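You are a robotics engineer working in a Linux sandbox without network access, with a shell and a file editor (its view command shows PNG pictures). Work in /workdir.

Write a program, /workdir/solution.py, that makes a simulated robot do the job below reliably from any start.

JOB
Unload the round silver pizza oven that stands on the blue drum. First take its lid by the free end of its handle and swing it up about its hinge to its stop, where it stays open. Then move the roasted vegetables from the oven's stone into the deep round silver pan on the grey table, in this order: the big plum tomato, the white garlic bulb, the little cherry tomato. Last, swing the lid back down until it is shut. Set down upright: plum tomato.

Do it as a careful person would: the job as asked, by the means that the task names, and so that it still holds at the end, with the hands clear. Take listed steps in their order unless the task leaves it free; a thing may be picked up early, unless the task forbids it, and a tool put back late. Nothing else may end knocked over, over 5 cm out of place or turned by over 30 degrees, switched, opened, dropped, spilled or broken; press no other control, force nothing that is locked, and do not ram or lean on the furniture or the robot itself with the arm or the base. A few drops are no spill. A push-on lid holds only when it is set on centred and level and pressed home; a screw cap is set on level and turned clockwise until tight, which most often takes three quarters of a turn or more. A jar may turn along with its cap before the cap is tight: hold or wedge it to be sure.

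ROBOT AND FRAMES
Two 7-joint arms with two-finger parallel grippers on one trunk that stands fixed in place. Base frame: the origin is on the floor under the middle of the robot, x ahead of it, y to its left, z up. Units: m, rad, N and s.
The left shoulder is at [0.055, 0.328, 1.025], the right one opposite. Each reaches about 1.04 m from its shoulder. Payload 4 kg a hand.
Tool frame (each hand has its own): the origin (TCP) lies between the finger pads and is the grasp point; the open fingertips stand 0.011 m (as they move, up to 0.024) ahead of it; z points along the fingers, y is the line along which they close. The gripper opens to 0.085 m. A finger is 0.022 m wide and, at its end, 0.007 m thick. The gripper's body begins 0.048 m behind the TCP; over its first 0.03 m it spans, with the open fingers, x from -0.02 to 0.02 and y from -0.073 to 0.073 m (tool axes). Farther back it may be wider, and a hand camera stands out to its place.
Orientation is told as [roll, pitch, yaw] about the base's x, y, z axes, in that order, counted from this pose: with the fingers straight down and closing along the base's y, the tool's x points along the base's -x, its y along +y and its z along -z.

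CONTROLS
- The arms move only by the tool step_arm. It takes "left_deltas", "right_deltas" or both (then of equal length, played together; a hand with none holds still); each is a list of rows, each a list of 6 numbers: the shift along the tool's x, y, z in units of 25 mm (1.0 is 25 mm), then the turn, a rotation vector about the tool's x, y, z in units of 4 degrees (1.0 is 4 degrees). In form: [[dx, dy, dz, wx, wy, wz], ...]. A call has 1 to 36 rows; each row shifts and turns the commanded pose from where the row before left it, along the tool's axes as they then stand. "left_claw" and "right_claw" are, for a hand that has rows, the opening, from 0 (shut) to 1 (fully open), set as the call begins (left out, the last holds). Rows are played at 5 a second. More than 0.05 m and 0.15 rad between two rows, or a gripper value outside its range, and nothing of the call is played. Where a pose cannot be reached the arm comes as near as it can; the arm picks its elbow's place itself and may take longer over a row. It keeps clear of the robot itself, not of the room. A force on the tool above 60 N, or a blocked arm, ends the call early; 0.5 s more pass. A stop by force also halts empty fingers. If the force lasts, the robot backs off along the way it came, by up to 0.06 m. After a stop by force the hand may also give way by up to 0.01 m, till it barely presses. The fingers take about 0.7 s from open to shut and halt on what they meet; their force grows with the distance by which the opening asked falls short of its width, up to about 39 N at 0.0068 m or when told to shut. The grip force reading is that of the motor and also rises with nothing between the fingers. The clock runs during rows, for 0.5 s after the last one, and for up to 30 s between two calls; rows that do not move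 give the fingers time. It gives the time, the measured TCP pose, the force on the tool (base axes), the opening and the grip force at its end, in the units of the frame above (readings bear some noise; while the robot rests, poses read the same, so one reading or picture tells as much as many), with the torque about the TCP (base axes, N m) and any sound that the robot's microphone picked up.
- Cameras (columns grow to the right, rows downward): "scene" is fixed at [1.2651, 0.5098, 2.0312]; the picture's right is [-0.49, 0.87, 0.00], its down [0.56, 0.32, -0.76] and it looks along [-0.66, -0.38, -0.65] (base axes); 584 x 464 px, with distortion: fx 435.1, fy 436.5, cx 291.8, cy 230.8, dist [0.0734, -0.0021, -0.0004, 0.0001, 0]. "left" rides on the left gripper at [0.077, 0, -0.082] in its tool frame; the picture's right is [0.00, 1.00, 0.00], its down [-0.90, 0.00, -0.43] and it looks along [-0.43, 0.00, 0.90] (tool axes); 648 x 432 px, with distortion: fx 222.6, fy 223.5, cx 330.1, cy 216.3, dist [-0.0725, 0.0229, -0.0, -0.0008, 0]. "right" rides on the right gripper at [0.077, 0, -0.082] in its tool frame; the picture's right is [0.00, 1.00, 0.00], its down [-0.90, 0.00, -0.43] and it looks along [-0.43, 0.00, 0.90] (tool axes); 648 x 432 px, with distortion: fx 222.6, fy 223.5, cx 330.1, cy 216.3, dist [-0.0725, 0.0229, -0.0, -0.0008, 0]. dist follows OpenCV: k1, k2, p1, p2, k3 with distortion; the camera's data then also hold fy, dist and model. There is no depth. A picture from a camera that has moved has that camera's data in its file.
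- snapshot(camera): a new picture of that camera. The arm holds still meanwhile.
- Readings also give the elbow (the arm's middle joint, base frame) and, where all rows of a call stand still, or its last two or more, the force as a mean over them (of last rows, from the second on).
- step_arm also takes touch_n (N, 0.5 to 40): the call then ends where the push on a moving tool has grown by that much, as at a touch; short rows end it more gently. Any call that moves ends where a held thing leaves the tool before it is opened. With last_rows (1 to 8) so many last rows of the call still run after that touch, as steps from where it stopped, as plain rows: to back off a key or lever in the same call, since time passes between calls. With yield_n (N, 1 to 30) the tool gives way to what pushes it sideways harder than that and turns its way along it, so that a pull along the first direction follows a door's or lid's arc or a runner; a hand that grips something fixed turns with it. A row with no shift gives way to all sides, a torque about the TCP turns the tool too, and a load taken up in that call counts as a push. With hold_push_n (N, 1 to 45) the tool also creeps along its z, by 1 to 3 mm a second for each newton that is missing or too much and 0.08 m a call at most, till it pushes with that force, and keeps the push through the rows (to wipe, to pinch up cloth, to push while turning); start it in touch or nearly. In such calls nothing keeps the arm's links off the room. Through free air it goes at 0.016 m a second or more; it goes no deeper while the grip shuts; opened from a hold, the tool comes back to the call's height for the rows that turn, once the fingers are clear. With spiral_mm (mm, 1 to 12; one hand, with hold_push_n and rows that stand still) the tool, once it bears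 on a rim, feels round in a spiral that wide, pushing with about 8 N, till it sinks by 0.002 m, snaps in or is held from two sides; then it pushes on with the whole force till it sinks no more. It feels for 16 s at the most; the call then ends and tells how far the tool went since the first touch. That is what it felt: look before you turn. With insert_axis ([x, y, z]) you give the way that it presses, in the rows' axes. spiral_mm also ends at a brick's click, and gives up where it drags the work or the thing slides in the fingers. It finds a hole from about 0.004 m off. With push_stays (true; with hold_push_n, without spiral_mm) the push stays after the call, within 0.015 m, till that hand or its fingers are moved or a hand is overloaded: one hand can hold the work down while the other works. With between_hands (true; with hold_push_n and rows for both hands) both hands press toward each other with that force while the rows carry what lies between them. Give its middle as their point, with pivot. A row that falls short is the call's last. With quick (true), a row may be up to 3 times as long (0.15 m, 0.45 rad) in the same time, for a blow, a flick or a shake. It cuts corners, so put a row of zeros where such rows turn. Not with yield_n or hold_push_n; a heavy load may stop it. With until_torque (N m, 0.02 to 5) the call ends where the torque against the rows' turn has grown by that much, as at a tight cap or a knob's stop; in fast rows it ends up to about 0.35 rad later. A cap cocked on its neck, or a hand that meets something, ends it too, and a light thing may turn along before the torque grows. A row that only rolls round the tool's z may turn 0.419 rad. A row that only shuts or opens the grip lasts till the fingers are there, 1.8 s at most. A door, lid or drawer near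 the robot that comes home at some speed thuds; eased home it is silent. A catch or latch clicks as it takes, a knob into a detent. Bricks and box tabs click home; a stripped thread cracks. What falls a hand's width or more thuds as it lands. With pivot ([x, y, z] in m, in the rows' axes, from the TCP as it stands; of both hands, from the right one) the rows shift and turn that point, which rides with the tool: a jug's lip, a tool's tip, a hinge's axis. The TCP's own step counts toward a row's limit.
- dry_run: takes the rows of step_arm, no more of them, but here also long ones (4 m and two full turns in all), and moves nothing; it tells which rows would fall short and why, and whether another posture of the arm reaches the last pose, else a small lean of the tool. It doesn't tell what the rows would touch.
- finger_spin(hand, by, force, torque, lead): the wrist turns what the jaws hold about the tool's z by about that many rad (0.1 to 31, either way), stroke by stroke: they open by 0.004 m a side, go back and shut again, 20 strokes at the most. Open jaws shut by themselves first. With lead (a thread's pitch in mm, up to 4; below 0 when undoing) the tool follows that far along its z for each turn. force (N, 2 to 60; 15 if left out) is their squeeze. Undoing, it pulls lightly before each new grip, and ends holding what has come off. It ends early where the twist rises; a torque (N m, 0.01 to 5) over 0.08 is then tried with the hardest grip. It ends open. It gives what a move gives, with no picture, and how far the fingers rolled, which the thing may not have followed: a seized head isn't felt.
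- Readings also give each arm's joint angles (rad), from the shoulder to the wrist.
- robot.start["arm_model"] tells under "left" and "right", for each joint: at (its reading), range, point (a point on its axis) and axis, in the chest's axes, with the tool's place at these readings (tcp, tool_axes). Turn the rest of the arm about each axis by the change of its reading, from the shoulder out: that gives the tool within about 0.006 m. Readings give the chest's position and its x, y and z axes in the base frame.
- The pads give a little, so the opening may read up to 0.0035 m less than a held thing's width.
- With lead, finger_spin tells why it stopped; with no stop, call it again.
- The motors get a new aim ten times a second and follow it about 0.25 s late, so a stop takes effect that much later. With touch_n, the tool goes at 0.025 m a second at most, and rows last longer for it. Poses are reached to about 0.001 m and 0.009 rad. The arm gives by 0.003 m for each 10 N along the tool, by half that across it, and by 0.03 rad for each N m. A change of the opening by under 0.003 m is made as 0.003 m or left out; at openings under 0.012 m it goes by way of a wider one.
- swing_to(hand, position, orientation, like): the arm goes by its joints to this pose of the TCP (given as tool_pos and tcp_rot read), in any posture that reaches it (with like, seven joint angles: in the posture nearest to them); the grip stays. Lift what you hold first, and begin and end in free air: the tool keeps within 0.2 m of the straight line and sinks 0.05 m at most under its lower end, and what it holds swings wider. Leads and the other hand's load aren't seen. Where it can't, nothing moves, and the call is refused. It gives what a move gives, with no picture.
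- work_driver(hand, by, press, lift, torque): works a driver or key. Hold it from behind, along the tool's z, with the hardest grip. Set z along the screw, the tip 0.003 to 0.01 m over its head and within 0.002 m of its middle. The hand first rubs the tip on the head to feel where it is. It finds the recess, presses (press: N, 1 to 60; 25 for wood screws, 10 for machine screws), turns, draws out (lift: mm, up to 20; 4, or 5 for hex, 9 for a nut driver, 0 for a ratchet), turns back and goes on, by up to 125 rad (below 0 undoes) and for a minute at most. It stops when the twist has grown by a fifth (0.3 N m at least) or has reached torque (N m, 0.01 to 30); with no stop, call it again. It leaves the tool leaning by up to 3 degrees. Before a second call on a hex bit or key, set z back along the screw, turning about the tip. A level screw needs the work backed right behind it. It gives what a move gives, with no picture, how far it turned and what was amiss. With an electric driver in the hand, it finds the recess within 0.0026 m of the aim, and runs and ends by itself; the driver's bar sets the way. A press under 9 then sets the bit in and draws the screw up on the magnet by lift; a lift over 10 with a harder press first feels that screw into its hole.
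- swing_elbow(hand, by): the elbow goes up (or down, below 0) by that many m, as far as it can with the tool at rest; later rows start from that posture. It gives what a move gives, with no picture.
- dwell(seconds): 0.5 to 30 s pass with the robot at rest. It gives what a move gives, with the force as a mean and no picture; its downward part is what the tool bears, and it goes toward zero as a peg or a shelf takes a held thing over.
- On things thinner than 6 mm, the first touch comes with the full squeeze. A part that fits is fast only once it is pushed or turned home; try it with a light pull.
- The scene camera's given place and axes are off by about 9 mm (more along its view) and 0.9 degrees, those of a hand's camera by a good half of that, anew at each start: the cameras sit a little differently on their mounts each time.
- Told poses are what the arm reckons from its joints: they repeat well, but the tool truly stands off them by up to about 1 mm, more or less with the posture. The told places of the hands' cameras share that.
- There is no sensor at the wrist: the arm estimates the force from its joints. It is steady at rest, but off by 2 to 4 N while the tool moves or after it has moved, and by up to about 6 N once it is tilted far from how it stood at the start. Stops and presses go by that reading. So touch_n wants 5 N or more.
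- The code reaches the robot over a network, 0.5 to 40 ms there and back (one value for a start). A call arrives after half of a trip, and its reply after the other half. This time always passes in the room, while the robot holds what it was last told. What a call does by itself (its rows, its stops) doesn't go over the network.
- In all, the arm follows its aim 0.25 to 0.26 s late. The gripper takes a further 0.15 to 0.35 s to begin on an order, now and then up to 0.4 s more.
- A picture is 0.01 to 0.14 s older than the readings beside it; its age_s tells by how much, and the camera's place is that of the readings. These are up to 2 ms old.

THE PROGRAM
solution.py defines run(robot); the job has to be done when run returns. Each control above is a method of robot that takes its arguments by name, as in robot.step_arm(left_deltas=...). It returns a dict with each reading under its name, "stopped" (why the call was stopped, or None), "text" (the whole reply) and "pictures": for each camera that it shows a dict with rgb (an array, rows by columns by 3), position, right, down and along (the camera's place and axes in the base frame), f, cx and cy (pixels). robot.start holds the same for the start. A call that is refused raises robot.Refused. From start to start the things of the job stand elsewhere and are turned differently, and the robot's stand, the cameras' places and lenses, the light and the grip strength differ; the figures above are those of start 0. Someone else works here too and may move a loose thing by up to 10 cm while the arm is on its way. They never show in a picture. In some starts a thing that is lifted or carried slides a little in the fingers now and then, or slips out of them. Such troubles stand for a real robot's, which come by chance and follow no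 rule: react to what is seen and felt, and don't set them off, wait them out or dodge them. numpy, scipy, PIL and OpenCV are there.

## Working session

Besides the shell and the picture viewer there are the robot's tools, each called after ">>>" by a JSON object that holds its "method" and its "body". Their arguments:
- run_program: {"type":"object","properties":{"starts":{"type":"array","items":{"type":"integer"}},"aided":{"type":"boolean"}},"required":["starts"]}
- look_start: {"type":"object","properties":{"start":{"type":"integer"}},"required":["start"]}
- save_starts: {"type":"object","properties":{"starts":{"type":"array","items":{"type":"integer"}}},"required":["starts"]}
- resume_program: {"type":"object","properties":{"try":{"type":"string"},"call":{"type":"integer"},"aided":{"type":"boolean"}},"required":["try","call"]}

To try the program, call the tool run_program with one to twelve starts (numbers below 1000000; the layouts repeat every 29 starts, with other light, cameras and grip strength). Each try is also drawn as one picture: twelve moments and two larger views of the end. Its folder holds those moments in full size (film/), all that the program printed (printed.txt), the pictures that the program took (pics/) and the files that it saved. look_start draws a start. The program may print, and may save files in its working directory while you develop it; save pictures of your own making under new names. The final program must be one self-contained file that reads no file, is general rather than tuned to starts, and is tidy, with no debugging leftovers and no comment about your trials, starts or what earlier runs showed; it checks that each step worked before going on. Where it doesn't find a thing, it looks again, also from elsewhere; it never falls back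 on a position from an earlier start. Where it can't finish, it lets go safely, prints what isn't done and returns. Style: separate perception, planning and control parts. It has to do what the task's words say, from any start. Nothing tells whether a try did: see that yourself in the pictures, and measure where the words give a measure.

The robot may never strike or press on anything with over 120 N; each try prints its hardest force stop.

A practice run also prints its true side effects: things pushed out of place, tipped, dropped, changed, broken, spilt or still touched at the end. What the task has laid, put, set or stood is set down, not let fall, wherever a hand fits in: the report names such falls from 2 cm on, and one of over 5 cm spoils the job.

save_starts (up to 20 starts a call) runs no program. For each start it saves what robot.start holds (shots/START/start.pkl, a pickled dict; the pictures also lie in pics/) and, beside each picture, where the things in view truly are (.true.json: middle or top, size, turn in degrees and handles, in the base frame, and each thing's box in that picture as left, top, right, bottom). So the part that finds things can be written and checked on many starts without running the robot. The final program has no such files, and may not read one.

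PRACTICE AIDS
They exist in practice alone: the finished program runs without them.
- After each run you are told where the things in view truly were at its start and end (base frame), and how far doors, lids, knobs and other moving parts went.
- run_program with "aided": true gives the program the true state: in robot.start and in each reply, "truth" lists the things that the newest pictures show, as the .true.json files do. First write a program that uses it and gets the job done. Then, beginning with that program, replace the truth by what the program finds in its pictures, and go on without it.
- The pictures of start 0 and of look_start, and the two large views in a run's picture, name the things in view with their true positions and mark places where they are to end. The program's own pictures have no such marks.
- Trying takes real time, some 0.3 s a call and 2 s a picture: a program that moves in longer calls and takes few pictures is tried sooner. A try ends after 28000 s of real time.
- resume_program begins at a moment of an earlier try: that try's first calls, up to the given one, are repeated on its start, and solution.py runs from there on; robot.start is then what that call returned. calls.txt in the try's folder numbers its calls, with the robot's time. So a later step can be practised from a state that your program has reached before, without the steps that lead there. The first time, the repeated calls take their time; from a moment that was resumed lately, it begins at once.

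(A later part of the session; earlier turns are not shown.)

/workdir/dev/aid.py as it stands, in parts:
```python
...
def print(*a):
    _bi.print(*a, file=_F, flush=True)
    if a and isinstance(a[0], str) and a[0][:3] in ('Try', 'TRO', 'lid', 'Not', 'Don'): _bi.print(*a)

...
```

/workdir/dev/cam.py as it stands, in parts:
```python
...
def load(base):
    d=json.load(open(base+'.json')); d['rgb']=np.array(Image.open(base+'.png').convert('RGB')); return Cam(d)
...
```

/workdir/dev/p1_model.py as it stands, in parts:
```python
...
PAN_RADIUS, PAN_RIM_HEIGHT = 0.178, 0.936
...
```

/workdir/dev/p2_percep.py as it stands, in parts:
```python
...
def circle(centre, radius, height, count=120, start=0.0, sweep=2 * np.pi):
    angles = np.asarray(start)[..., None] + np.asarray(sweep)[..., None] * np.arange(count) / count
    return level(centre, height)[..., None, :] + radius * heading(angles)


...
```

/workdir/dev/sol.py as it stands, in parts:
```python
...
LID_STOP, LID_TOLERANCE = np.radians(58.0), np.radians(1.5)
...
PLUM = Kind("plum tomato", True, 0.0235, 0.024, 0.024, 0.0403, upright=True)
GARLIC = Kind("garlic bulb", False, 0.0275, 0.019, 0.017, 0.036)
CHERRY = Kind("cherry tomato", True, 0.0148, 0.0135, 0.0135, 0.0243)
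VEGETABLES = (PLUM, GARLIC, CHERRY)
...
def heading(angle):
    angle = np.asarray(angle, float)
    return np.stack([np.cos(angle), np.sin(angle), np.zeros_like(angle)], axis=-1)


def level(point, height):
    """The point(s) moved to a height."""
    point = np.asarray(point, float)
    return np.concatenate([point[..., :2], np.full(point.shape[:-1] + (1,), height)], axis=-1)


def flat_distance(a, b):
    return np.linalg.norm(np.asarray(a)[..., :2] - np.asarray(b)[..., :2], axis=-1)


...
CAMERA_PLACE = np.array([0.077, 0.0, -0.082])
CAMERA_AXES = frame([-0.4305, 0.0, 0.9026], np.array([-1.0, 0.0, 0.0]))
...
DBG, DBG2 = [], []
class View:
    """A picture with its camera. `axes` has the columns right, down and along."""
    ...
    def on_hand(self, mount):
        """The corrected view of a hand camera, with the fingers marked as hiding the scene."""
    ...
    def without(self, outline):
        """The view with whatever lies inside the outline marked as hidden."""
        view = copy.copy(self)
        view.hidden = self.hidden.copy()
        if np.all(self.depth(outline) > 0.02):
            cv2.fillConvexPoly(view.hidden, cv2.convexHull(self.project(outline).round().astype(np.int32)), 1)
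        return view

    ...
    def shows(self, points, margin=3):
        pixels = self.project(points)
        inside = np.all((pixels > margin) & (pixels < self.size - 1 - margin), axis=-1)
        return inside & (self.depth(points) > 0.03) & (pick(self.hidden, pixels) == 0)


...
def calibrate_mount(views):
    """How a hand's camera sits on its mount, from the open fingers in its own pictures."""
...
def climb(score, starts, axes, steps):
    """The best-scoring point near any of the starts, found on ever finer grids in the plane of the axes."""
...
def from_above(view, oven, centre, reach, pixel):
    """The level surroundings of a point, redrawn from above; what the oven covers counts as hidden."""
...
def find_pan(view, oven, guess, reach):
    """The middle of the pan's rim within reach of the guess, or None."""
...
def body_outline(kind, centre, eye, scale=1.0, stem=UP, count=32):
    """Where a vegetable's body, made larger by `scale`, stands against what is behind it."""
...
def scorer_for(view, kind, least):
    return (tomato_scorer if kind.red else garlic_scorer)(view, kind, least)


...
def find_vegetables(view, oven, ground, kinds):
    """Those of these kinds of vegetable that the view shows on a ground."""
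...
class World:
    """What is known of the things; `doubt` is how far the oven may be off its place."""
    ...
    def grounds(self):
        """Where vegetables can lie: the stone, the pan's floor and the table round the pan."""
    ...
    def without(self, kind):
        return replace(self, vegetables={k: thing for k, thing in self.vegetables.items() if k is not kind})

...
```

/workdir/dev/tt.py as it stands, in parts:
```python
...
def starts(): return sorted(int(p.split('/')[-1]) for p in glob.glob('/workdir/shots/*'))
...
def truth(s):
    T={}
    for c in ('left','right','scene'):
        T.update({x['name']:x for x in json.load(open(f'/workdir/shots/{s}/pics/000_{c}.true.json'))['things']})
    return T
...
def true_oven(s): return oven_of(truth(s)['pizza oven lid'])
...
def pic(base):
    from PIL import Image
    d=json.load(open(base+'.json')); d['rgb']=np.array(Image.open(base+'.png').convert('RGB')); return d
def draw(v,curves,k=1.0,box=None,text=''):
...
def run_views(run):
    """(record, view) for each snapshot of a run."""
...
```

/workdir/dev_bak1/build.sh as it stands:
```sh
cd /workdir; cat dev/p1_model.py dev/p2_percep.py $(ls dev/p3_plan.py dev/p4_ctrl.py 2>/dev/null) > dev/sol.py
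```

```bash
cd /workdir; cp dev/final.py solution.py; for r in runs/033*; do echo == $r; grep -h "find_pan\|TROUBLE\|Trying\|PLAN\|find_held" $r/log.txt | cut -c1-170 | sed -n '/stale/,$p' | grep -v "find_pan None" | head -40; done
```

```text
== runs/033_start1
TROUBLE stale plum tomato [ 0.691 -0.144  1.068] [ 0.612 -0.156  1.068]
PLAN [ 0.61   0.319 -0.023  1.314  0.517  1.255 -1.161] to the plum tomato right 0.49 1.0 z [ 0.483 -0.222 -0.847] 5.3s
PLAN [ 0.354  0.25  -0.088  1.515  0.374  0.744 -0.553] to the plum tomato right 0.39 1.0 z [ 0.642  0.046 -0.765] 4.9s
    find_held plum [ 0.1 -0.9 -0.7] slid [-0.6 -1.7  0.5] [0.92] lean 1/5 0.1s
    find_pan [-2.2 -3.1] [0.81 0.52 0.6 ] true [0.646, 0.255, 0.92] 0.3s
    find_held plum [ 0.2 -1.  -1. ] slid [-1.  -1.5 -0.2] [0.98] lean 2/2 0.1s
    find_pan [-2.9 -5.1] [0.79 0.45 0.62] true [0.646, 0.255, 0.92] 0.2s
    find_pan [-0.9 -4.4] [0.77 0.5  0.72] true [0.646, 0.255, 0.92] 0.3s
TROUBLE stale pan [0.699 0.322 0.936]
PLAN [ 0.581  0.701 -0.717  0.874  0.679  1.103 -0.409] to the garlic bulb left 0.9 0.78 z [ 0.432 -0.4   -0.808] 9.7s
    find_held garl [-0.1 -1.6 -0.7] slid [0.  1.6 0.1] [0.48] 0.1s
    find_held garl [-1.1 -1.1 -8.2] slid [0.9 1.  0.6] [0.4] 0.1s
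    find_pan [ 0.7 -0.7] [0.77 0.33 0.48] true [0.646, 0.255, 0.92] 0.3s
PLAN [-0.314  0.214 -0.597  1.68   0.517  0.719 -0.431] to have a look left 0.03 1.0 z [ 0.601  0.073 -0.796] 0.9s
    find_pan [-2.6 -0.7] [0.8  0.34 0.81] true [0.646, 0.255, 0.92] 0.3s
PLAN [-0.23   0.075 -0.561  1.708  0.327  0.871 -0.685] to have a look left 0.02 1.0 z [ 0.529  0.044 -0.848] 0.9s
    find_pan [-2.6 -2.7] [0.78 0.43 0.91] true [0.646, 0.255, 0.92] 0.2s
PLAN [ 1.098  0.742 -0.588  0.589  1.179  1.681  0.206] to have a look left 0.84 1.0 z [ 0.704 -0.008 -0.71 ] 0.8s
    find_pan [ 3.4 -5.3] [0.59 0.16 0.49] true [0.646, 0.255, 0.92] 0.3s
PLAN [-0.019  0.591 -0.593  0.827  0.488  1.676 -1.054] to have a look left 0.09 1.0 z [ 0.171  0.1   -0.98 ] 0.9s
    find_pan [-4.6 -2. ] [0.81 0.34 0.96] true [0.646, 0.255, 0.92] 0.3s
PLAN [ 0.878  0.599 -0.626  0.798  0.983  1.491 -0.523] to have a look left 0.06 1.0 z [ 0.641 -0.126 -0.757] 0.8s
PLAN [ 0.046  0.619 -0.508  0.858  0.483  1.673 -0.515] to have a look left 0.05 1.0 z [ 0.119  0.156 -0.981] 1.0s
    find_pan [-3.2 -4. ] [0.72 0.31 0.94] true [0.646, 0.255, 0.92] 0.3s
PLAN [ 0.005  0.566 -0.536  0.864  0.464  1.657 -1.46 ] to have a look left 0.02 1.0 z [ 0.172  0.12  -0.978] 0.9s
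    find_pan [-3.8 -4.1] [0.75 0.43 0.95] true [0.646, 0.255, 0.92] 0.3s
PLAN [ 1.345  0.856 -0.109  0.709  1.138  1.603 -0.761] to have a look left 0.29 1.0 z [ 0.855  0.162 -0.492] 0.9s
PLAN [ 0.15   0.62  -0.103  0.797  0.178  1.678 -0.818] to have a look left 0.08 1.0 z [ 0.071  0.103 -0.992] 1.0s
    find_pan [-4.5 -2.1] [0.75 0.31 0.92] true [0.646, 0.255, 0.92] 0.3s
PLAN [ 0.137  0.345 -0.247  0.922  0.295  1.601 -0.778] to have a look left 0.02 1.0 z [ 0.325  0.103 -0.94 ] 0.9s
    find_pan [-3.2 -4.1] [0.78 0.45 1.  ] true [0.646, 0.255, 0.92] 0.3s
PLAN [ 1.325  0.826 -0.089  0.588  1.013  1.622 -0.377] to have a look left 1.05 0.99 z [ 0.803  0.118 -0.584] 0.8s
PLAN [ 0.207  0.49  -0.087  0.896  0.234  1.626 -1.081] to have a look left 0.09 1.0 z [ 0.174  0.149 -0.973] 0.6s
    find_pan [-4.6 -2. ] [0.78 0.39 0.97] true [0.646, 0.255, 0.92] 0.3s
Trying the garlic bulb again: the garlic bulb is not to be seen
PLAN [ 0.245  0.484 -0.109  0.646 -0.449  1.567 -1.164] to have a look left 0.03 1.0 z [ 0.209 -0.577 -0.789] 1.0s
PLAN [ 0.246  0.432 -0.162  0.985  0.331  1.562 -1.288] to have a look left 0.03 1.0 z [ 0.246  0.181 -0.952] 0.6s
    find_pan [-3.9 -2.7] [0.78 0.44 0.97] true [0.646, 0.255, 0.92] 0.3s
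PLAN [ 1.143  0.775 -0.438  0.638  1.145  1.633  0.058] to have a look left 0.73 1.0 z [ 0.743  0.054 -0.667] 0.9s
    find_pan [ 4.1 -7.3] [0.52 0.06 0.4 ] true [0.646, 0.255, 0.92] 0.3s
== runs/033_start61
TROUBLE stale plum tomato [0.805 0.023 1.068] [0.811 0.103 1.068]
Trying the plum tomato again: no arm finds a way to the plum tomato
PLAN [ 0.978  0.37   0.935  1.204 -0.745  0.939 -0.386] to have a look right 0.01 1.0 z [ 0.637  0.427 -0.642] 0.9s
    find_pan [-4.5  2. ] [0.52 0.6  0.34] true [0.897, -0.252, 0.92] 0.3s
PLAN [ 0.053  0.81  -1.146  1.098  1.323  1.03  -0.881] to the plum tomato right 1.62 0.26 z [ 0.704  0.2   -0.681] 5.7s
    find_pan [-7.2  4.7] [0.66 0.3  0.36] true [0.897, -0.252, 0.92] 0.3s
    find_held plum [ 1.8  0.1 -4.8] slid [ 0.3  1.1 -0.4] [0.96] lean 2/10 0.2s
    find_pan [-3.2  0.7] [0.68 0.27 0.57] true [0.897, -0.252, 0.92] 0.3s
    find_held plum [ 1.6  0.1 -5.2] slid [0.4 1.3 0.2] [1.0] lean 2/2 0.1s
    find_pan [0.1 2.7] [0.81 0.29 0.58] true [0.897, -0.252, 0.92] 0.3s
    find_pan [-1.9  1.3] [0.85 0.19 0.65] true [0.897, -0.252, 0.92] 0.3s
TROUBLE stale pan [ 0.841 -0.323  0.936]
PLAN [ 0.011  0.814 -1.177  1.151  0.918  0.764 -0.243] to the garlic bulb right 1.69 0.24 z [ 0.496  0.562 -0.662] 5.0s
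    find_held garl [ 4.6 -3.2 -2.2] slid [-0.9  3.5  0.9] [0.33] 0.1s
    find_pan [-3.7  1.1] [0.64 0.27 0.51] true [0.897, -0.252, 0.92] 0.2s
    find_held garl [ 2.1 -2.9  0.1] slid [-2.5  2.7  0.3] [0.46] 0.2s
    find_pan [-3.   5.8] [0.57 0.31 0.4 ] true [0.897, -0.252, 0.92] 0.3s
    find_pan [-5.   2.5] [0.73 0.34 0.65] true [0.897, -0.252, 0.92] 0.4s
TROUBLE stale cherry tomato [0.743 0.056 1.058] [0.702 0.125 1.058]
PLAN [-0.083  0.786 -1.171  1.125  0.631  0.839  0.113] to the cherry tomato right 1.3 0.49 z [ 0.394  0.592 -0.703] 4.8s
Trying the cherry tomato again: it is not between the fingers
PLAN [-0.327  0.573 -1.14   1.171  0.182  0.907  0.079] to have a look right 0.03 1.0 z [ 0.383  0.641 -0.665] 0.8s
PLAN [-0.037  0.796 -1.058  0.891  0.555  1.076  0.204] to the cherry tomato right 0.96 0.6 z [ 0.387  0.49  -0.781] 3.9s
    find_held cher [ 1.1  0.7 -3.3] slid [-0.9  0.1  0.2] [1.0] 0.1s
    find_pan [-7.1  1.2] [0.57 0.51 0.74] true [0.897, -0.252, 0.92] 0.3s
    find_held cher [ 1.8  0.3 -2.4] slid [-1.1  0.5 -0.2] [0.9] 0.1s
    find_pan [-3.1  1.8] [0.75 0.2  0.6 ] true [0.897, -0.252, 0.92] 0.3s
    find_pan [-5.8  1.8] [0.59 0.4  0.78] true [0.897, -0.252, 0.92] 0.2s
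PLAN [-0.029  0.345 -0.381  1.434  0.63   0.69  -0.978] to have a look right 0.02 1.0 z [ 0.722 -0.059 -0.69 ] 0.6s
    find_pan [-1.8  3.8] [0.64 0.44 0.94] true [0.897, -0.252, 0.92] 0.3s
PLAN [ 0.796  0.238  0.402  1.316 -0.361 -0.271 -0.572] to swing the lid right 1.56 0.58 z [0.904 0.313 0.292] 4.8s
== runs/033_start7
TROUBLE stale plum tomato [ 0.77  -0.216  1.068] [ 0.691 -0.205  1.068]
PLAN [ 0.135  0.395 -0.12   1.134  0.086  1.176 -0.095] to the plum tomato right 0.16 1.0 z [ 0.421  0.066 -0.905] 5.9s
    find_pan [-2.5 -4.9] [0.83 0.17 0.38] true [0.575, 0.131, 0.92] 0.3s
PLAN [ 0.019  0.533 -0.263  0.975  0.165  1.129 -0.063] to the plum tomato right 0.22 1.0 z [ 0.489  0.089 -0.868] 4.7s
    find_held plum [-0.  -2.4  1.2] slid [1.1 1.6 0.9] [1.0] lean 4/3 0.1s
    find_pan [-3.8 -4.3] [0.77 0.38 0.72] true [0.575, 0.131, 0.92] 0.3s
    find_held plum [ 0.5 -2.9  1.4] slid [-0.1  2.4  0.9] [0.98] lean 4/3 0.1s
    find_pan [-4.5 -3.7] [0.84 0.26 0.58] true [0.575, 0.131, 0.92] 0.3s
    find_pan [-4.5 -4.4] [0.82 0.36 0.71] true [0.575, 0.131, 0.92] 0.3s
TROUBLE stale pan [0.624 0.199 0.936]
PLAN [ 0.691  0.206  0.751  1.431 -0.457  1.293  0.896] to the garlic bulb right 0.43 1.0 z [ 0.279  0.286 -0.917] 4.6s
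    find_held garl [ 3.  -0.6 -6.2] slid [-3.4  0.1 -0.4] [0.29] 0.1s
    find_pan [-2.5 -3.8] [0.74 0.34 0.81] true [0.575, 0.131, 0.92] 0.3s
    find_held garl [ 1.2 -1.5 -0.3] slid [-2.9 -0.4 -0.5] [0.45] 0.2s
    find_pan [-7.2 -7.9] [0.78 0.37 0.43] true [0.575, 0.131, 0.92] 0.4s
    find_pan [-3.8 -6.6] [0.63 0.45 0.6 ] true [0.575, 0.131, 0.92] 0.3s
TROUBLE stale cherry tomato [ 0.477 -0.407  1.058] [ 0.483 -0.327  1.058]
PLAN [ 0.968 -0.41   0.835  1.887  0.184  0.985  0.218] to the cherry tomato right 0.47 0.97 z [ 0.501  0.192 -0.844] 4.7s
Trying the cherry tomato again: it is not between the fingers
PLAN [ 0.914 -0.392  0.796  1.53   0.101  1.414  0.6  ] to have a look right 0.03 1.0 z [ 0.431  0.215 -0.876] 1.0s
PLAN [ 0.266 -0.08   0.839  1.721 -0.419  1.248  1.181] to the cherry tomato right 0.72 0.73 z [ 0.432  0.243 -0.869] 5.6s
    find_held cher [ 0.  -3.6 -1.4] slid [ 0.3  2.2 -0.3] [0.98] 0.1s
    find_pan [ 4.2 -2.6] [0.65 0.46 0.51] true [0.575, 0.131, 0.92] 0.3s
    find_held cher [-0.1 -3.8 -2.5] slid [ 0.2  2.3 -0.3] [1.0] 0.1s
    find_pan [-4.5 -7.3] [0.76 0.25 0.4 ] true [0.575, 0.131, 0.92] 0.3s
    find_pan [-1.8 -3.3] [0.78 0.25 0.54] true [0.575, 0.131, 0.92] 0.4s
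PLAN [ 1.066  0.444  0.501  1.22  -0.217  1.101 -0.555] to have a look right 0.02 1.0 z [ 0.338  0.239 -0.911] 1.0s
    find_pan [-5.1 -3.3] [0.69 0.4  0.9 ] true [0.575, 0.131, 0.92] 0.3s
PLAN [-0.308  0.015 -0.66   0.924  0.119  0.822  0.725] to swing the lid right 1.15 0.73 z [ 0.949  0.258 -0.183] 5.7s
```

```bash
cd /workdir; cmp dev/final.py solution.py && echo same; sed -n '/stale pan/,$p' runs/033_start1/log.txt | cut -c1-210 | grep -v " swing " | head -64
```

```text
same
TROUBLE stale pan [0.699 0.322 0.936]
PLAN [ 0.581  0.701 -0.717  0.874  0.679  1.103 -0.409] to the garlic bulb left 0.9 0.78 z [ 0.432 -0.4   -0.808] 9.7s
72 snap left ['_p', 'deliver', 'attempt']
    find_vegetables cher 0.00 | garl 1.45 [ 0.7  1.8 -0.5] true [[0.631, 0.232, 0.933], [0.592, -0.255, 1.07], [0.568, -0.071, 1.058]] 0.6s
73 step_arm left 3  p [ 0.57  -0.232  1.106] lag [ 0.6 -0.1 -0.1] F [ 0.5 -0.1  0.4] gap 0.0853 0.1 lift 9.3 t 168.0   
74 step_arm left 10  p [ 0.589 -0.251  1.069] lag [0.2 0.3 0.2] F [-0.1 -0.4  0. ] gap 0.0853 0.0 lift 7.1 t 170.5   
75 snap left ['_p', 'deliver', 'attempt']
    find_vegetables cher 0.00 | garl 1.33 [ 0.2  0.3 -0.5] true [[0.631, 0.232, 0.933], [0.592, -0.255, 1.07], [0.568, -0.071, 1.058]] 0.5s
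76 step_arm left 3 0.4235294117647058 p [ 0.59 -0.25  1.07] lag [ 0.1  0.1 -0.3] F [-0.3 -0.3  0.1] gap 0.0548 30.1 lift 7.1 t 173.6   
78 step_arm left 5  p [ 0.588 -0.25   1.139] lag [1.2 0.1 0.7] F [ 0.1 -1.7 -0.4] gap 0.0548 29.9 lift 6.7 t 176.3   
79 step_arm left 22  p [0.768 0.383 1.136] lag [ 1.  -0.6  3.6] F [-0.4 -1.1 -1.3] gap 0.0548 29.4 lift 13.5 t 181.4   
80 snap left ['set_down', 'deliver', 'attempt']
    find_held garl [-0.1 -1.6 -0.7] slid [0.  1.6 0.1] [0.48] 0.1s
    find_pan None [0.64 0.29 0.24] true [0.646, 0.255, 0.92] 0.3s
    find_vegetables cher -inf true [[0.631, 0.232, 0.933], [0.773, 0.384, 1.136], [0.568, -0.071, 1.058]] 0.2s
    find_vegetables plum 0.00 true [[0.631, 0.232, 0.933], [0.773, 0.384, 1.136], [0.568, -0.071, 1.058]] 0.1s
    find_vegetables  0.0s
81 step_arm left 10  p [0.777 0.374 0.961] lag [ 1.3  0.4 -0.9] F [ 0.1 -1.8  0.3] gap 0.0548 30.1 lift 11.8 t 185.3   
82 snap left ['set_down', 'deliver', 'attempt']
    find_held garl [-1.1 -1.1 -8.2] slid [0.9 1.  0.6] [0.4] 0.1s
    find_pan None [0.7  0.32 0.17] true [0.646, 0.255, 0.92] 0.3s
    find_vegetables  0.0s
    find_vegetables plum 0.00 true [[0.631, 0.232, 0.933], [0.783, 0.374, 0.961], [0.568, -0.071, 1.058]] 0.2s
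    find_vegetables  0.0s
83 step_arm left 6  p [0.778 0.374 0.96 ] lag [ -0.6  -0.6 -20.9] F [-0.3 -1.2 -1. ] gap 0.0548 30.0 lift 11.7 t 187.1 stopped in row 3 (left hand): the force on the tool changed by as much  
84 step_arm left 3 0.9999999999999999 p [0.777 0.374 0.96 ] lag [ 0.2  0.4 -0.2] F [-0.2 -0.5  1. ] gap 0.0853 0.0 lift 11.7 t 188.8   
85 step_arm left 6  p [0.727 0.37  1.029] lag [ 0.6 -0.5  0.4] F [ 0.  -1.3 -0.3] gap 0.0853 0.2 lift 17.4 t 190.6   
86 snap left ['deliver', 'attempt', 'run']
    find_pan [ 0.7 -0.7] [0.77 0.33 0.48] true [0.646, 0.255, 0.92] 0.3s
    find_vegetables cher -inf true [[0.631, 0.232, 0.933], [0.866, 0.42, 0.922], [0.568, -0.071, 1.058]] 0.2s
    find_vegetables plum 0.00 | garl 0.32 true [[0.631, 0.232, 0.933], [0.866, 0.42, 0.922], [0.568, -0.071, 1.058]] 0.3s
    find_vegetables  0.0s
PLAN [-0.314  0.214 -0.597  1.68   0.517  0.719 -0.431] to have a look left 0.03 1.0 z [ 0.601  0.073 -0.796] 0.9s
88 snap left ['locate', 'set_down', 'deliver']
    find_pan [-2.6 -0.7] [0.8  0.34 0.81] true [0.646, 0.255, 0.92] 0.3s
    find_vegetables cher -inf | garl -inf true [[0.631, 0.232, 0.933], [0.866, 0.42, 0.922], [0.568, -0.071, 1.058]] 0.2s
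    find_vegetables plum 1.00 [-0.5  0.5  0. ] lean 3/0 | garl 0.30 true [[0.631, 0.232, 0.933], [0.866, 0.42, 0.922], [0.568, -0.071, 1.058]] 0.4s
    find_vegetables garl 0.64 true [[0.631, 0.232, 0.933], [0.866, 0.42, 0.922], [0.568, -0.071, 1.058]] 0.8s
PLAN [-0.23   0.075 -0.561  1.708  0.327  0.871 -0.685] to have a look left 0.02 1.0 z [ 0.529  0.044 -0.848] 0.9s
90 snap left ['locate', 'set_down', 'deliver']
    find_pan [-2.6 -2.7] [0.78 0.43 0.91] true [0.646, 0.255, 0.92] 0.2s
    find_vegetables cher 0.00 | garl -0.11 true [[0.631, 0.232, 0.933], [0.866, 0.42, 0.922], [0.568, -0.071, 1.058]] 0.3s
    find_vegetables plum 1.00 [-0. -1.  0.] lean 1/0 | garl 0.54 true [[0.631, 0.232, 0.933], [0.866, 0.42, 0.922], [0.568, -0.071, 1.058]] 0.4s
    find_vegetables garl 0.59 true [[0.631, 0.232, 0.933], [0.866, 0.42, 0.922], [0.568, -0.071, 1.058]] 0.7s
PLAN [ 1.098  0.742 -0.588  0.589  1.179  1.681  0.206] to have a look left 0.84 1.0 z [ 0.704 -0.008 -0.71 ] 0.8s
93 snap left ['locate', 'set_down', 'deliver']
    find_pan [ 3.4 -5.3] [0.59 0.16 0.49] true [0.646, 0.255, 0.92] 0.3s
    find_vegetables cher 0.73 [-2.5 -2.5 -0.5] | garl 0.55 true [[0.631, 0.232, 0.933], [0.866, 0.42, 0.922], [0.568, -0.071, 1.058]] 0.8s
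    find_vegetables plum 0.12 | garl 0.32 true [[0.631, 0.232, 0.933], [0.866, 0.42, 0.922], [0.568, -0.071, 1.058]] 0.3s
    find_vegetables garl 0.50 true [[0.631, 0.232, 0.933], [0.866, 0.42, 0.922], [0.568, -0.071, 1.058]] 0.8s
PLAN [-0.019  0.591 -0.593  0.827  0.488  1.676 -1.054] to have a look left 0.09 1.0 z [ 0.171  0.1   -0.98 ] 0.9s
96 snap left ['locate', 'set_down', 'deliver']
    find_pan [-4.6 -2. ] [0.81 0.34 0.96] true [0.646, 0.255, 0.92] 0.3s
    find_vegetables cher 0.00 | garl 0.30 true [[0.631, 0.232, 0.933], [0.866, 0.42, 0.922], [0.568, -0.071, 1.058]] 0.2s
    find_vegetables plum 1.00 [-0.3 -0.3  0. ] lean 4/0 | garl 0.32 true [[0.631, 0.232, 0.933], [0.866, 0.42, 0.922], [0.568, -0.071, 1.058]] 0.3s
    find_vegetables garl 0.64 true [[0.631, 0.232, 0.933], [0.866, 0.42, 0.922], [0.568, -0.071, 1.058]] 0.6s
PLAN [ 0.878  0.599 -0.626  0.798  0.983  1.491 -0.523] to have a look left 0.06 1.0 z [ 0.641 -0.126 -0.757] 0.8s
98 snap left ['locate', 'set_down', 'deliver']
    find_pan None [0.75 0.36 0.32] true [0.646, 0.255, 0.92] 0.3s
    find_vegetables cher 0.80 [-1.4 -1.5 -0.5] | garl 0.52 true [[0.631, 0.232, 0.933], [0.866, 0.42, 0.922], [0.568, -0.071, 1.058]] 0.8s
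    find_vegetables plum 0.00 | garl 0.31 true [[0.631, 0.232, 0.933], [0.866, 0.42, 0.922], [0.568, -0.071, 1.058]] 0.3s
    find_vegetables garl 0.55 true [[0.631, 0.232, 0.933], [0.866, 0.42, 0.922], [0.568, -0.071, 1.058]] 0.8s
PLAN [ 0.046  0.619 -0.508  0.858  0.483  1.673 -0.515] to have a look left 0.05 1.0 z [ 0.119  0.156 -0.981] 1.0s
100 snap left ['locate', 'set_down', 'deliver']
```

```bash
cd /workdir; for f in runs/0{2,3}*/log.txt; do grep -A1 "find_held" $f | grep find_pan; done | awk '{n++; if($2=="None") print}  END{print n, "inspect views"}'; cd dev; cat > t13.py <<'E'
from tt import *
ims=[]
for d,v in run_views('033_start1'):
    if d['n'] in (80,82): ims.append(draw(v,[(circle(np.array([0.646,0.255,0]),PAN_RADIUS,PAN_RIM_HEIGHT),'lime'),(circle(np.array([0.699,0.322,0]),PAN_RADIUS,PAN_RIM_HEIGHT),'red')],0.9,text=str(d['n'])))
    if d['n'] in (88,96): ims.append(draw(v,[(circle(np.array([0.866,0.42,0]),0.04,0.922,24),'lime')],0.9,text=str(d['n'])))
from PIL import Image
W=Image.new('RGB',(2*ims[0].width,2*ims[0].height))
for i,im in enumerate(ims): W.paste(im,(im.width*(i%2),im.height*(i//2)))
W.save('/tmp/a.png')
E
python3 t13.py
```

```text
    find_pan None [0.75 0.39 0.31] true [0.651, 0.263, 0.92] 0.2s
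    find_pan None [0.39 0.56 0.64] true [0.695, 0.262, 0.92] 0.2s
    find_pan None [0.36 0.53 0.55] true [0.695, 0.262, 0.92] 0.2s
    find_pan None [0.17 0.45 0.39] true [0.596, 0.27, 0.92] 0.2s
    find_pan None [0.64 0.29 0.24] true [0.646, 0.255, 0.92] 0.3s
    find_pan None [0.7  0.32 0.17] true [0.646, 0.255, 0.92] 0.3s
    find_pan None [0.68 0.58 0.3 ] true [0.646, 0.255, 0.92] 0.3s
64 inspect views
```

View /tmp/a.png

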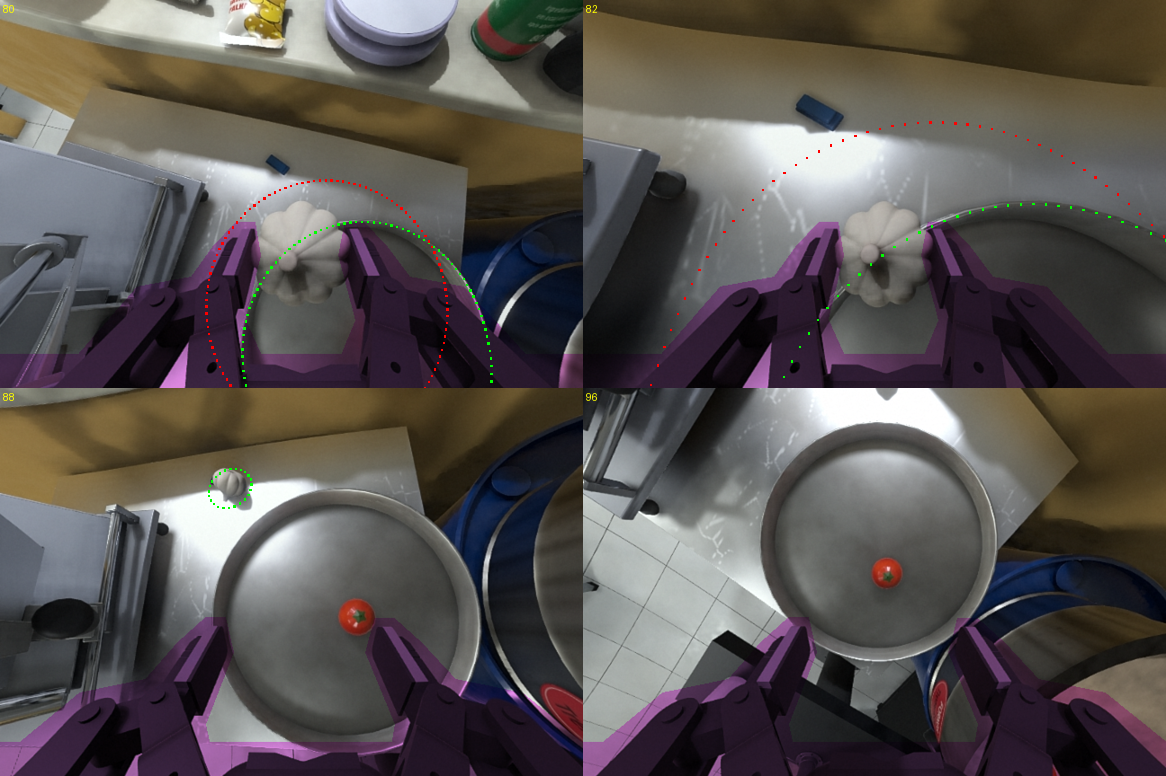

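```bash
cd /workdir/dev; cat > rv.py <<'E'
"""Views of unaided runs, with the gap and the held thing guessed from the order of calls."""
from tt import *
import os
def layout(s): return [x for x in starts() if x%29==s%29][0]
def plain_views(r):
    s=int(r.split('start')[-1]); F=[f for f in sorted(glob.glob(r+'/pics/*.png'))]
    mounts={h:calibrate_mount([View(pic(f'{r}/pics/000_{h}'))]) for h in ('left','right')}
    calls=''.join('P' if l.split()[3]=='snapshot' else {'swing_to':'w','dwell':'d'}.get(l.split()[3],'.') for l in open(r+'/calls.txt'))
    F=[f for f in F if '/000_' not in f]; idx=[i for i,c in enumerate(calls) if c=='P']; assert len(idx)==len(F)
    import re
    held={}
    for k,m in zip(VEGETABLES,re.finditer(r'P\.d+\.\.(P)\.(P)',calls)): held[m.start(1)]=held[m.start(2)]=k
    for i,f in zip(idx,F):
        h=f[:-4].split('_')[-1]
        if h=='scene': continue
        k=held.get(i); gap={PLUM:0.043,GARLIC:0.055,CHERRY:0.027,None:0.085}[k]
        v=View(pic(f[:-4]),gap).on_hand(mounts[h])
        if k:
            axes=v.axes@CAMERA_AXES.T; tcp=v.position-axes@CAMERA_PLACE
            v=v.without(body_outline(k,tcp+axes[:,2]*0.004,v.position,1.3))
        yield s,f,v,k
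E
cat > t14.py <<'E'
from rv import *
import sol
rng=np.random.default_rng(0); out=[]
def fit(v,o,guess):
    src=sol.climb; got=[]
    def spy(*a): r=src(*a); got.append(r[1]); return r
    sol.climb=spy; sol.DBG[:]=[]
    try: find_pan(v,o,guess,0.13)
    finally: sol.climb=src
    return (got[0],list(sol.DBG)) if got and got[0] is not None else (None,None)
for r in sorted(glob.glob('/workdir/runs/03[012]*'))[int(sys.argv[1])::2]:
    for s,f,v,k in plain_views(r):
        o=true_oven(layout(s)); pan=level(np.array(truth(layout(s))['deep pizza pan']['centre']),PAN_RIM_HEIGHT)
        if v.position[2]<1.0 or flat_distance(v.position,pan)>0.6: continue
        for mode,guess in (('same',pan),('off',pan+0.1*heading(rng.uniform(0,6.3))),('far',pan+0.26*heading(rng.uniform(0,6.3)))):
            if flat_distance(guess,o.centre)<0.35: continue
            c,e=fit(v,o,guess)
            if c is not None: out.append((s,f,k and k.name,mode,float(flat_distance(c,pan)),float(flat_distance(c,guess)),*map(float,e)))
pickle.dump(out,open(f'/tmp/pan{sys.argv[1]}.pkl','wb'))
E
(python3 t14.py 0 & python3 t14.py 1; wait) 2>&1 | tail
```

```text
(no output)
```

```bash
cd /workdir/dev; cat > t15.py <<'E'
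import pickle,numpy as np,cv2
D=sum((pickle.load(open(f'/tmp/pan{i}.pkl','rb')) for i in (0,1)),[])
held=np.array([d[2] is not None for d in D]); mode=np.array([d[3] for d in D]); err,off,rim,flo,sh=np.array([d[4:] for d in D]).T
good=err<0.02
print(len(D),'good',good.sum(),'held same',(held&(mode=='same')).sum(), 'of them good',(held&(mode=='same')&good).sum())
im=np.full((620,1240,3),255,np.uint8)
for k,y in enumerate((rim,0.6*rim+0.4*flo)):
    for t in np.arange(0,1.01,0.1):
        cv2.line(im,(int(20+k*620+t*580),0),(int(20+k*620+t*580),600),(225,225,225)); cv2.line(im,(20+k*620,int(600-t*580)),(600+k*620,int(600-t*580)),(225,225,225))
    for i in np.argsort(~good):
        cv2.circle(im,(int(20+k*620+sh[i]*580),int(600-y[i]*580)),2,((0,160,0) if not held[i] else (255,0,0)) if good[i] else (0,0,255),-1)
cv2.imwrite('/tmp/a.png',im)
old=(sh>0.33)&(rim>0.45)
for name,acc in (('old',old),):
    print(name,'false',(acc&~good).sum(),'miss held same',(~acc&held&(mode=='same')).sum())
for i in np.where(old&~good)[0]: print(D[i][1][-40:],D[i][2:4],np.round(D[i][4:],2))
print('missed'); 
for i in np.where(~old&held&(mode=='same'))[0]: print(D[i][1][-40:],D[i][2:4],np.round(D[i][4:],3))
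E
python3 t15.py
```

```text
1182 good 696 held same 120 of them good 119
old false 0 miss held same 3
missed
dir/runs/031_start310/pics/097_right.png ('garlic bulb', 'same') [0.002 0.002 0.436 0.559 0.507]
dir/runs/032_start316/pics/092_right.png ('garlic bulb', 'same') [0.038 0.038 0.105 0.437 0.326]
kdir/runs/031_start311/pics/102_left.png ('garlic bulb', 'same') [0.007 0.007 0.696 0.472 0.222]
```

View /tmp/a.png

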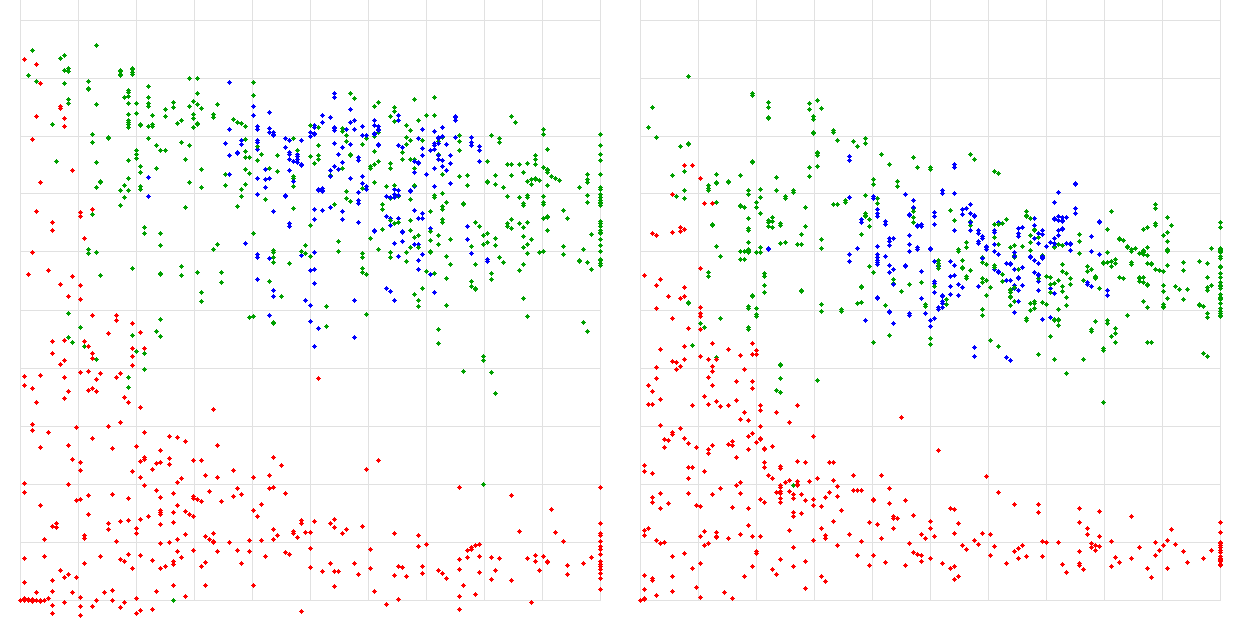

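```bash
cd /workdir/dev; cat >> t15.py <<'E'
ev=0.6*rim+0.4*flo; new=(sh>0.15)&(ev>np.maximum(0.36,0.72-1.2*sh))
print('new false',(new&~good).sum(),'miss held',(~new&held&(mode!='far')).sum(),'of',(held&(mode!='far')).sum(),'old miss',(~old&held&(mode!='far')).sum())
print('err added',np.percentile(err[new&~old],[50,90,99,100]).round(4),(new&~old).sum(),'err old',np.percentile(err[old],[50,90,99,100]).round(4),'lost',(old&~new).sum())
for i in np.where(new&~good)[0]: print(D[i][1][-40:],D[i][2:4],np.round(D[i][4:],3))
E
python3 t15.py | tail -5; cat > t16.py <<'E'
from tt import *
import sol
from PIL import Image
o=true_oven(1); W=World(o,lid_angle=LID_STOP,pan=np.array([0.646,0.255,0.936])); g=np.array([0.866,0.42,0.922]); ims=[]
for d,v in run_views('033_start1'):
    if not 85<d['n']<175: continue
    out=[]
    for G in W.grounds():
        sol.DBG2[:]=[]; find_vegetables(v,o,G,[GARLIC]); out+=[(round(float(s),2),c is not None and c[:2].round(2).tolist()) for k,s,c in sol.DBG2]
    a=from_above(v,o,g,0.08,0.0012); sh=v.shows(g)
    print(d['n'],'dist',round(float(np.linalg.norm(v.position-g)),2),'shown',sh,'true',sh and round(float(climb(scorer_for(a,GARLIC,0.9),[g],np.eye(3),(0.002,))[0]),2),out)
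    if sh: ims.append(Image.fromarray(a.rgb.clip(0,255).astype(np.uint8)).resize((150,150)))
S=Image.new('RGB',(1200,150*((len(ims)+7)//8)))
for i,im in enumerate(ims): S.paste(im,(150*(i%8),150*(i//8)))
S.save('/tmp/a.png')
E
python3 t16.py
```

```text
dir/runs/031_start310/pics/097_right.png ('garlic bulb', 'same') [0.002 0.002 0.436 0.559 0.507]
dir/runs/032_start316/pics/092_right.png ('garlic bulb', 'same') [0.038 0.038 0.105 0.437 0.326]
kdir/runs/031_start311/pics/102_left.png ('garlic bulb', 'same') [0.007 0.007 0.696 0.472 0.222]
new false 0 miss held 2 of 232 old miss 5
err added [0.0052 0.01   0.013  0.0135] 102 err old [0.0042 0.0072 0.0103 0.0129] lost 0
86 dist 0.25 shown True true 0.46 [(-inf, False), (0.33, [0.73, 0.16]), (0.54, [0.87, 0.41])]
88 dist 0.4 shown True true 0.43 [(-inf, False), (0.31, [0.78, 0.16]), (0.63, [0.77, 0.09])]
90 dist 0.46 shown True true 0.48 [(-0.08, [0.66, 0.0]), (0.54, [0.49, 0.21]), (0.56, [0.48, 0.16])]
93 dist 0.92 shown True true 0.35 [(0.56, [0.69, -0.39]), (0.34, [0.49, 0.25]), (0.48, [0.46, 0.19])]
96 dist 0.4 shown False true False [(0.3, [0.73, -0.04]), (0.32, [0.76, 0.14]), (0.61, [0.78, 0.09])]
98 dist 0.85 shown True true 0.28 [(0.53, [0.7, -0.39]), (0.31, [0.8, 0.22]), (0.54, [0.84, 0.33])]
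100 dist 0.38 shown False true False [(-inf, False), (0.52, [0.79, 0.18]), (0.68, [0.79, 0.09])]
103 dist 0.41 shown False true False [(-inf, False), (0.29, [0.57, 0.14]), (0.59, [0.78, 0.09])]
107 dist 0.91 shown True true -0.73 [(0.52, [0.69, -0.39]), (-inf, False), (0.0, [0.85, 0.38])]
110 dist 0.35 shown False true False [(-inf, False), (0.45, [0.76, 0.14]), (0.64, [0.8, 0.09])]
112 dist 0.5 shown True true 0.49 [(0.35, [0.66, -0.02]), (0.36, [0.49, 0.21]), (0.59, [0.48, 0.6])]
115 dist 0.92 shown False true False [(0.49, [0.69, -0.39]), (0.33, [0.5, 0.31]), (0.45, [0.47, 0.31])]
118 dist 0.42 shown False true False [(0.09, [0.75, -0.05]), (0.29, [0.7, 0.13]), (0.66, [0.79, 0.09])]
120 dist 0.57 shown False true False [(0.44, [0.67, -0.03]), (0.38, [0.58, 0.11]), (0.68, [0.53, 0.1])]
122 dist 0.45 shown False true False [(0.22, [0.78, -0.07]), (0.38, [0.52, 0.16]), (0.59, [0.49, 0.59])]
125 dist 0.91 shown True true -0.04 [(0.51, [0.49, -0.04]), (0.31, [0.5, 0.28]), (0.5, [0.85, 0.38])]
128 dist 0.4 shown False true False [(-inf, False), (0.3, [0.54, 0.17]), (0.65, [0.78, 0.09])]
131 dist 0.86 shown True true 0.32 [(0.51, [0.69, -0.38]), (0.38, [0.53, 0.36]), (0.58, [0.85, 0.39])]
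134 dist 0.39 shown False true False [(-inf, False), (0.44, [0.76, 0.15]), (0.65, [0.78, 0.09])]
136 dist 0.39 shown False true False [(-inf, False), (0.3, [0.52, 0.19]), (0.61, [0.77, 0.09])]
140 dist 0.91 shown False true False [(0.48, [0.48, -0.04]), (0.35, [0.49, 0.29]), (0.37, [0.53, 0.41])]
144 dist 0.37 shown False true False [(0.07, [0.63, 0.0]), (0.38, [0.76, 0.14]), (0.61, [0.49, 0.59])]
146 dist 0.49 shown True true 0.46 [(0.34, [0.76, -0.1]), (0.36, [0.52, 0.16]), (0.61, [0.78, 0.09])]
149 dist 0.9 shown True true 0.3 [(0.54, [0.69, -0.39]), (0.23, [0.48, 0.23]), (0.42, [0.82, 0.39])]
153 dist 0.38 shown False true False [(-inf, False), (0.3, [0.65, 0.11]), (0.58, [0.79, 0.09])]
158 dist 0.74 shown False true False [(0.39, [0.46, -0.28]), (0.35, [0.8, 0.29]), (0.48, [0.83, 0.31])]
161 dist 0.72 shown False true False [(0.51, [0.42, -0.18]), (-inf, False), (-inf, False)]
169 dist 0.74 shown False true False [(0.46, [0.76, -0.33]), (0.4, [0.52, 0.35]), (0.62, [0.75, 0.09])]
172 dist 0.66 shown False true False [(0.4, [0.42, -0.16]), (0.32, [0.77, 0.16]), (0.42, [0.57, 0.43])]
```

View /tmp/a.png

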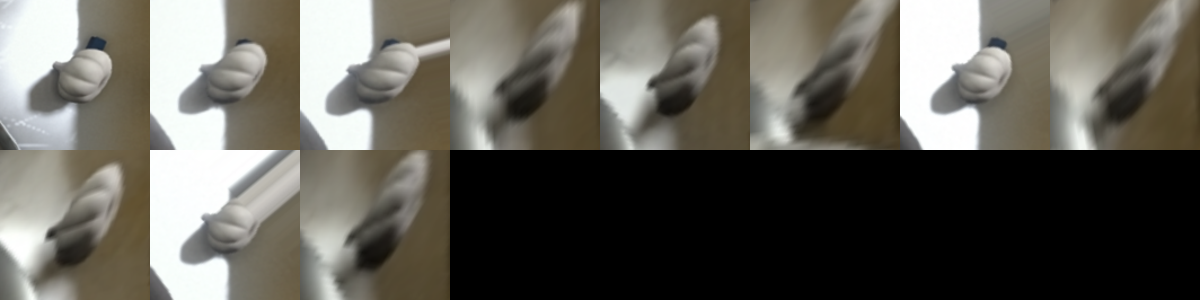

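```bash
cd /workdir; ls; ls dev dev_bak2; cmp solution.py dev_bak2/final_20of20.py && echo same; wc -l dev/p*.py; cat dev/build.sh
```

```text
dev
dev_bak1
dev_bak2
pics
runs
shots
solution.py
start0
tab.py
dev:
aid.py
aid_lid.py
aid_truth.py
ba.py
build.sh
cam.py
e1.py
e2.py
e3.py
e4.py
e5.py
e6.py
e7.py
e8.py
e9.py
efit.py
final.py
g0.py
inject.py
inject2.py
kin.py
mont.py
p1_model.py
p2_percep.py
p3_plan.py
p4_ctrl.py
plan0.py
room.py
rv.py
sol.py
t.py
t10.py
t11.py
t12.py
t13.py
t14.py
t15.py
t16.py
t2.py
t3.py
t4.py
t5.py
t6.py
t7.py
t8.py
t9.py
tt.py
xlib.py

dev_bak2:
aid.py
aid_lid.py
aid_truth.py
ba.py
build.sh
cam.py
e1.py
e2.py
e3.py
e4.py
e5.py
e6.py
e7.py
e8.py
e9.py
efit.py
final.py
final_20of20.py
g0.py
inject.py
kin.py
mont.py
p1_model.py
p2_percep.py
p3_plan.py
p4_ctrl.py
plan0.py
room.py
sol.py
t.py
t10.py
t2.py
t3.py
t4.py
t5.py
t6.py
t7.py
t8.py
t9.py
tt.py
xlib.py
same
  180 dev/p1_model.py
  623 dev/p2_percep.py
  573 dev/p3_plan.py
  521 dev/p4_ctrl.py
   68 dev/plan0.py
 1965 total
cd /workdir; cat dev/p1_model.py dev/p2_percep.py dev/p3_plan.py dev/p4_ctrl.py > dev/sol.py
python3 - <<'P'
import re
s=''.join(l for l in open('/workdir/dev/sol.py') if 'DBG' not in l)
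s=re.sub(r'\n{4,}','\n\n\n',s)
open('/workdir/dev/final.py','w').write(s)
P
```

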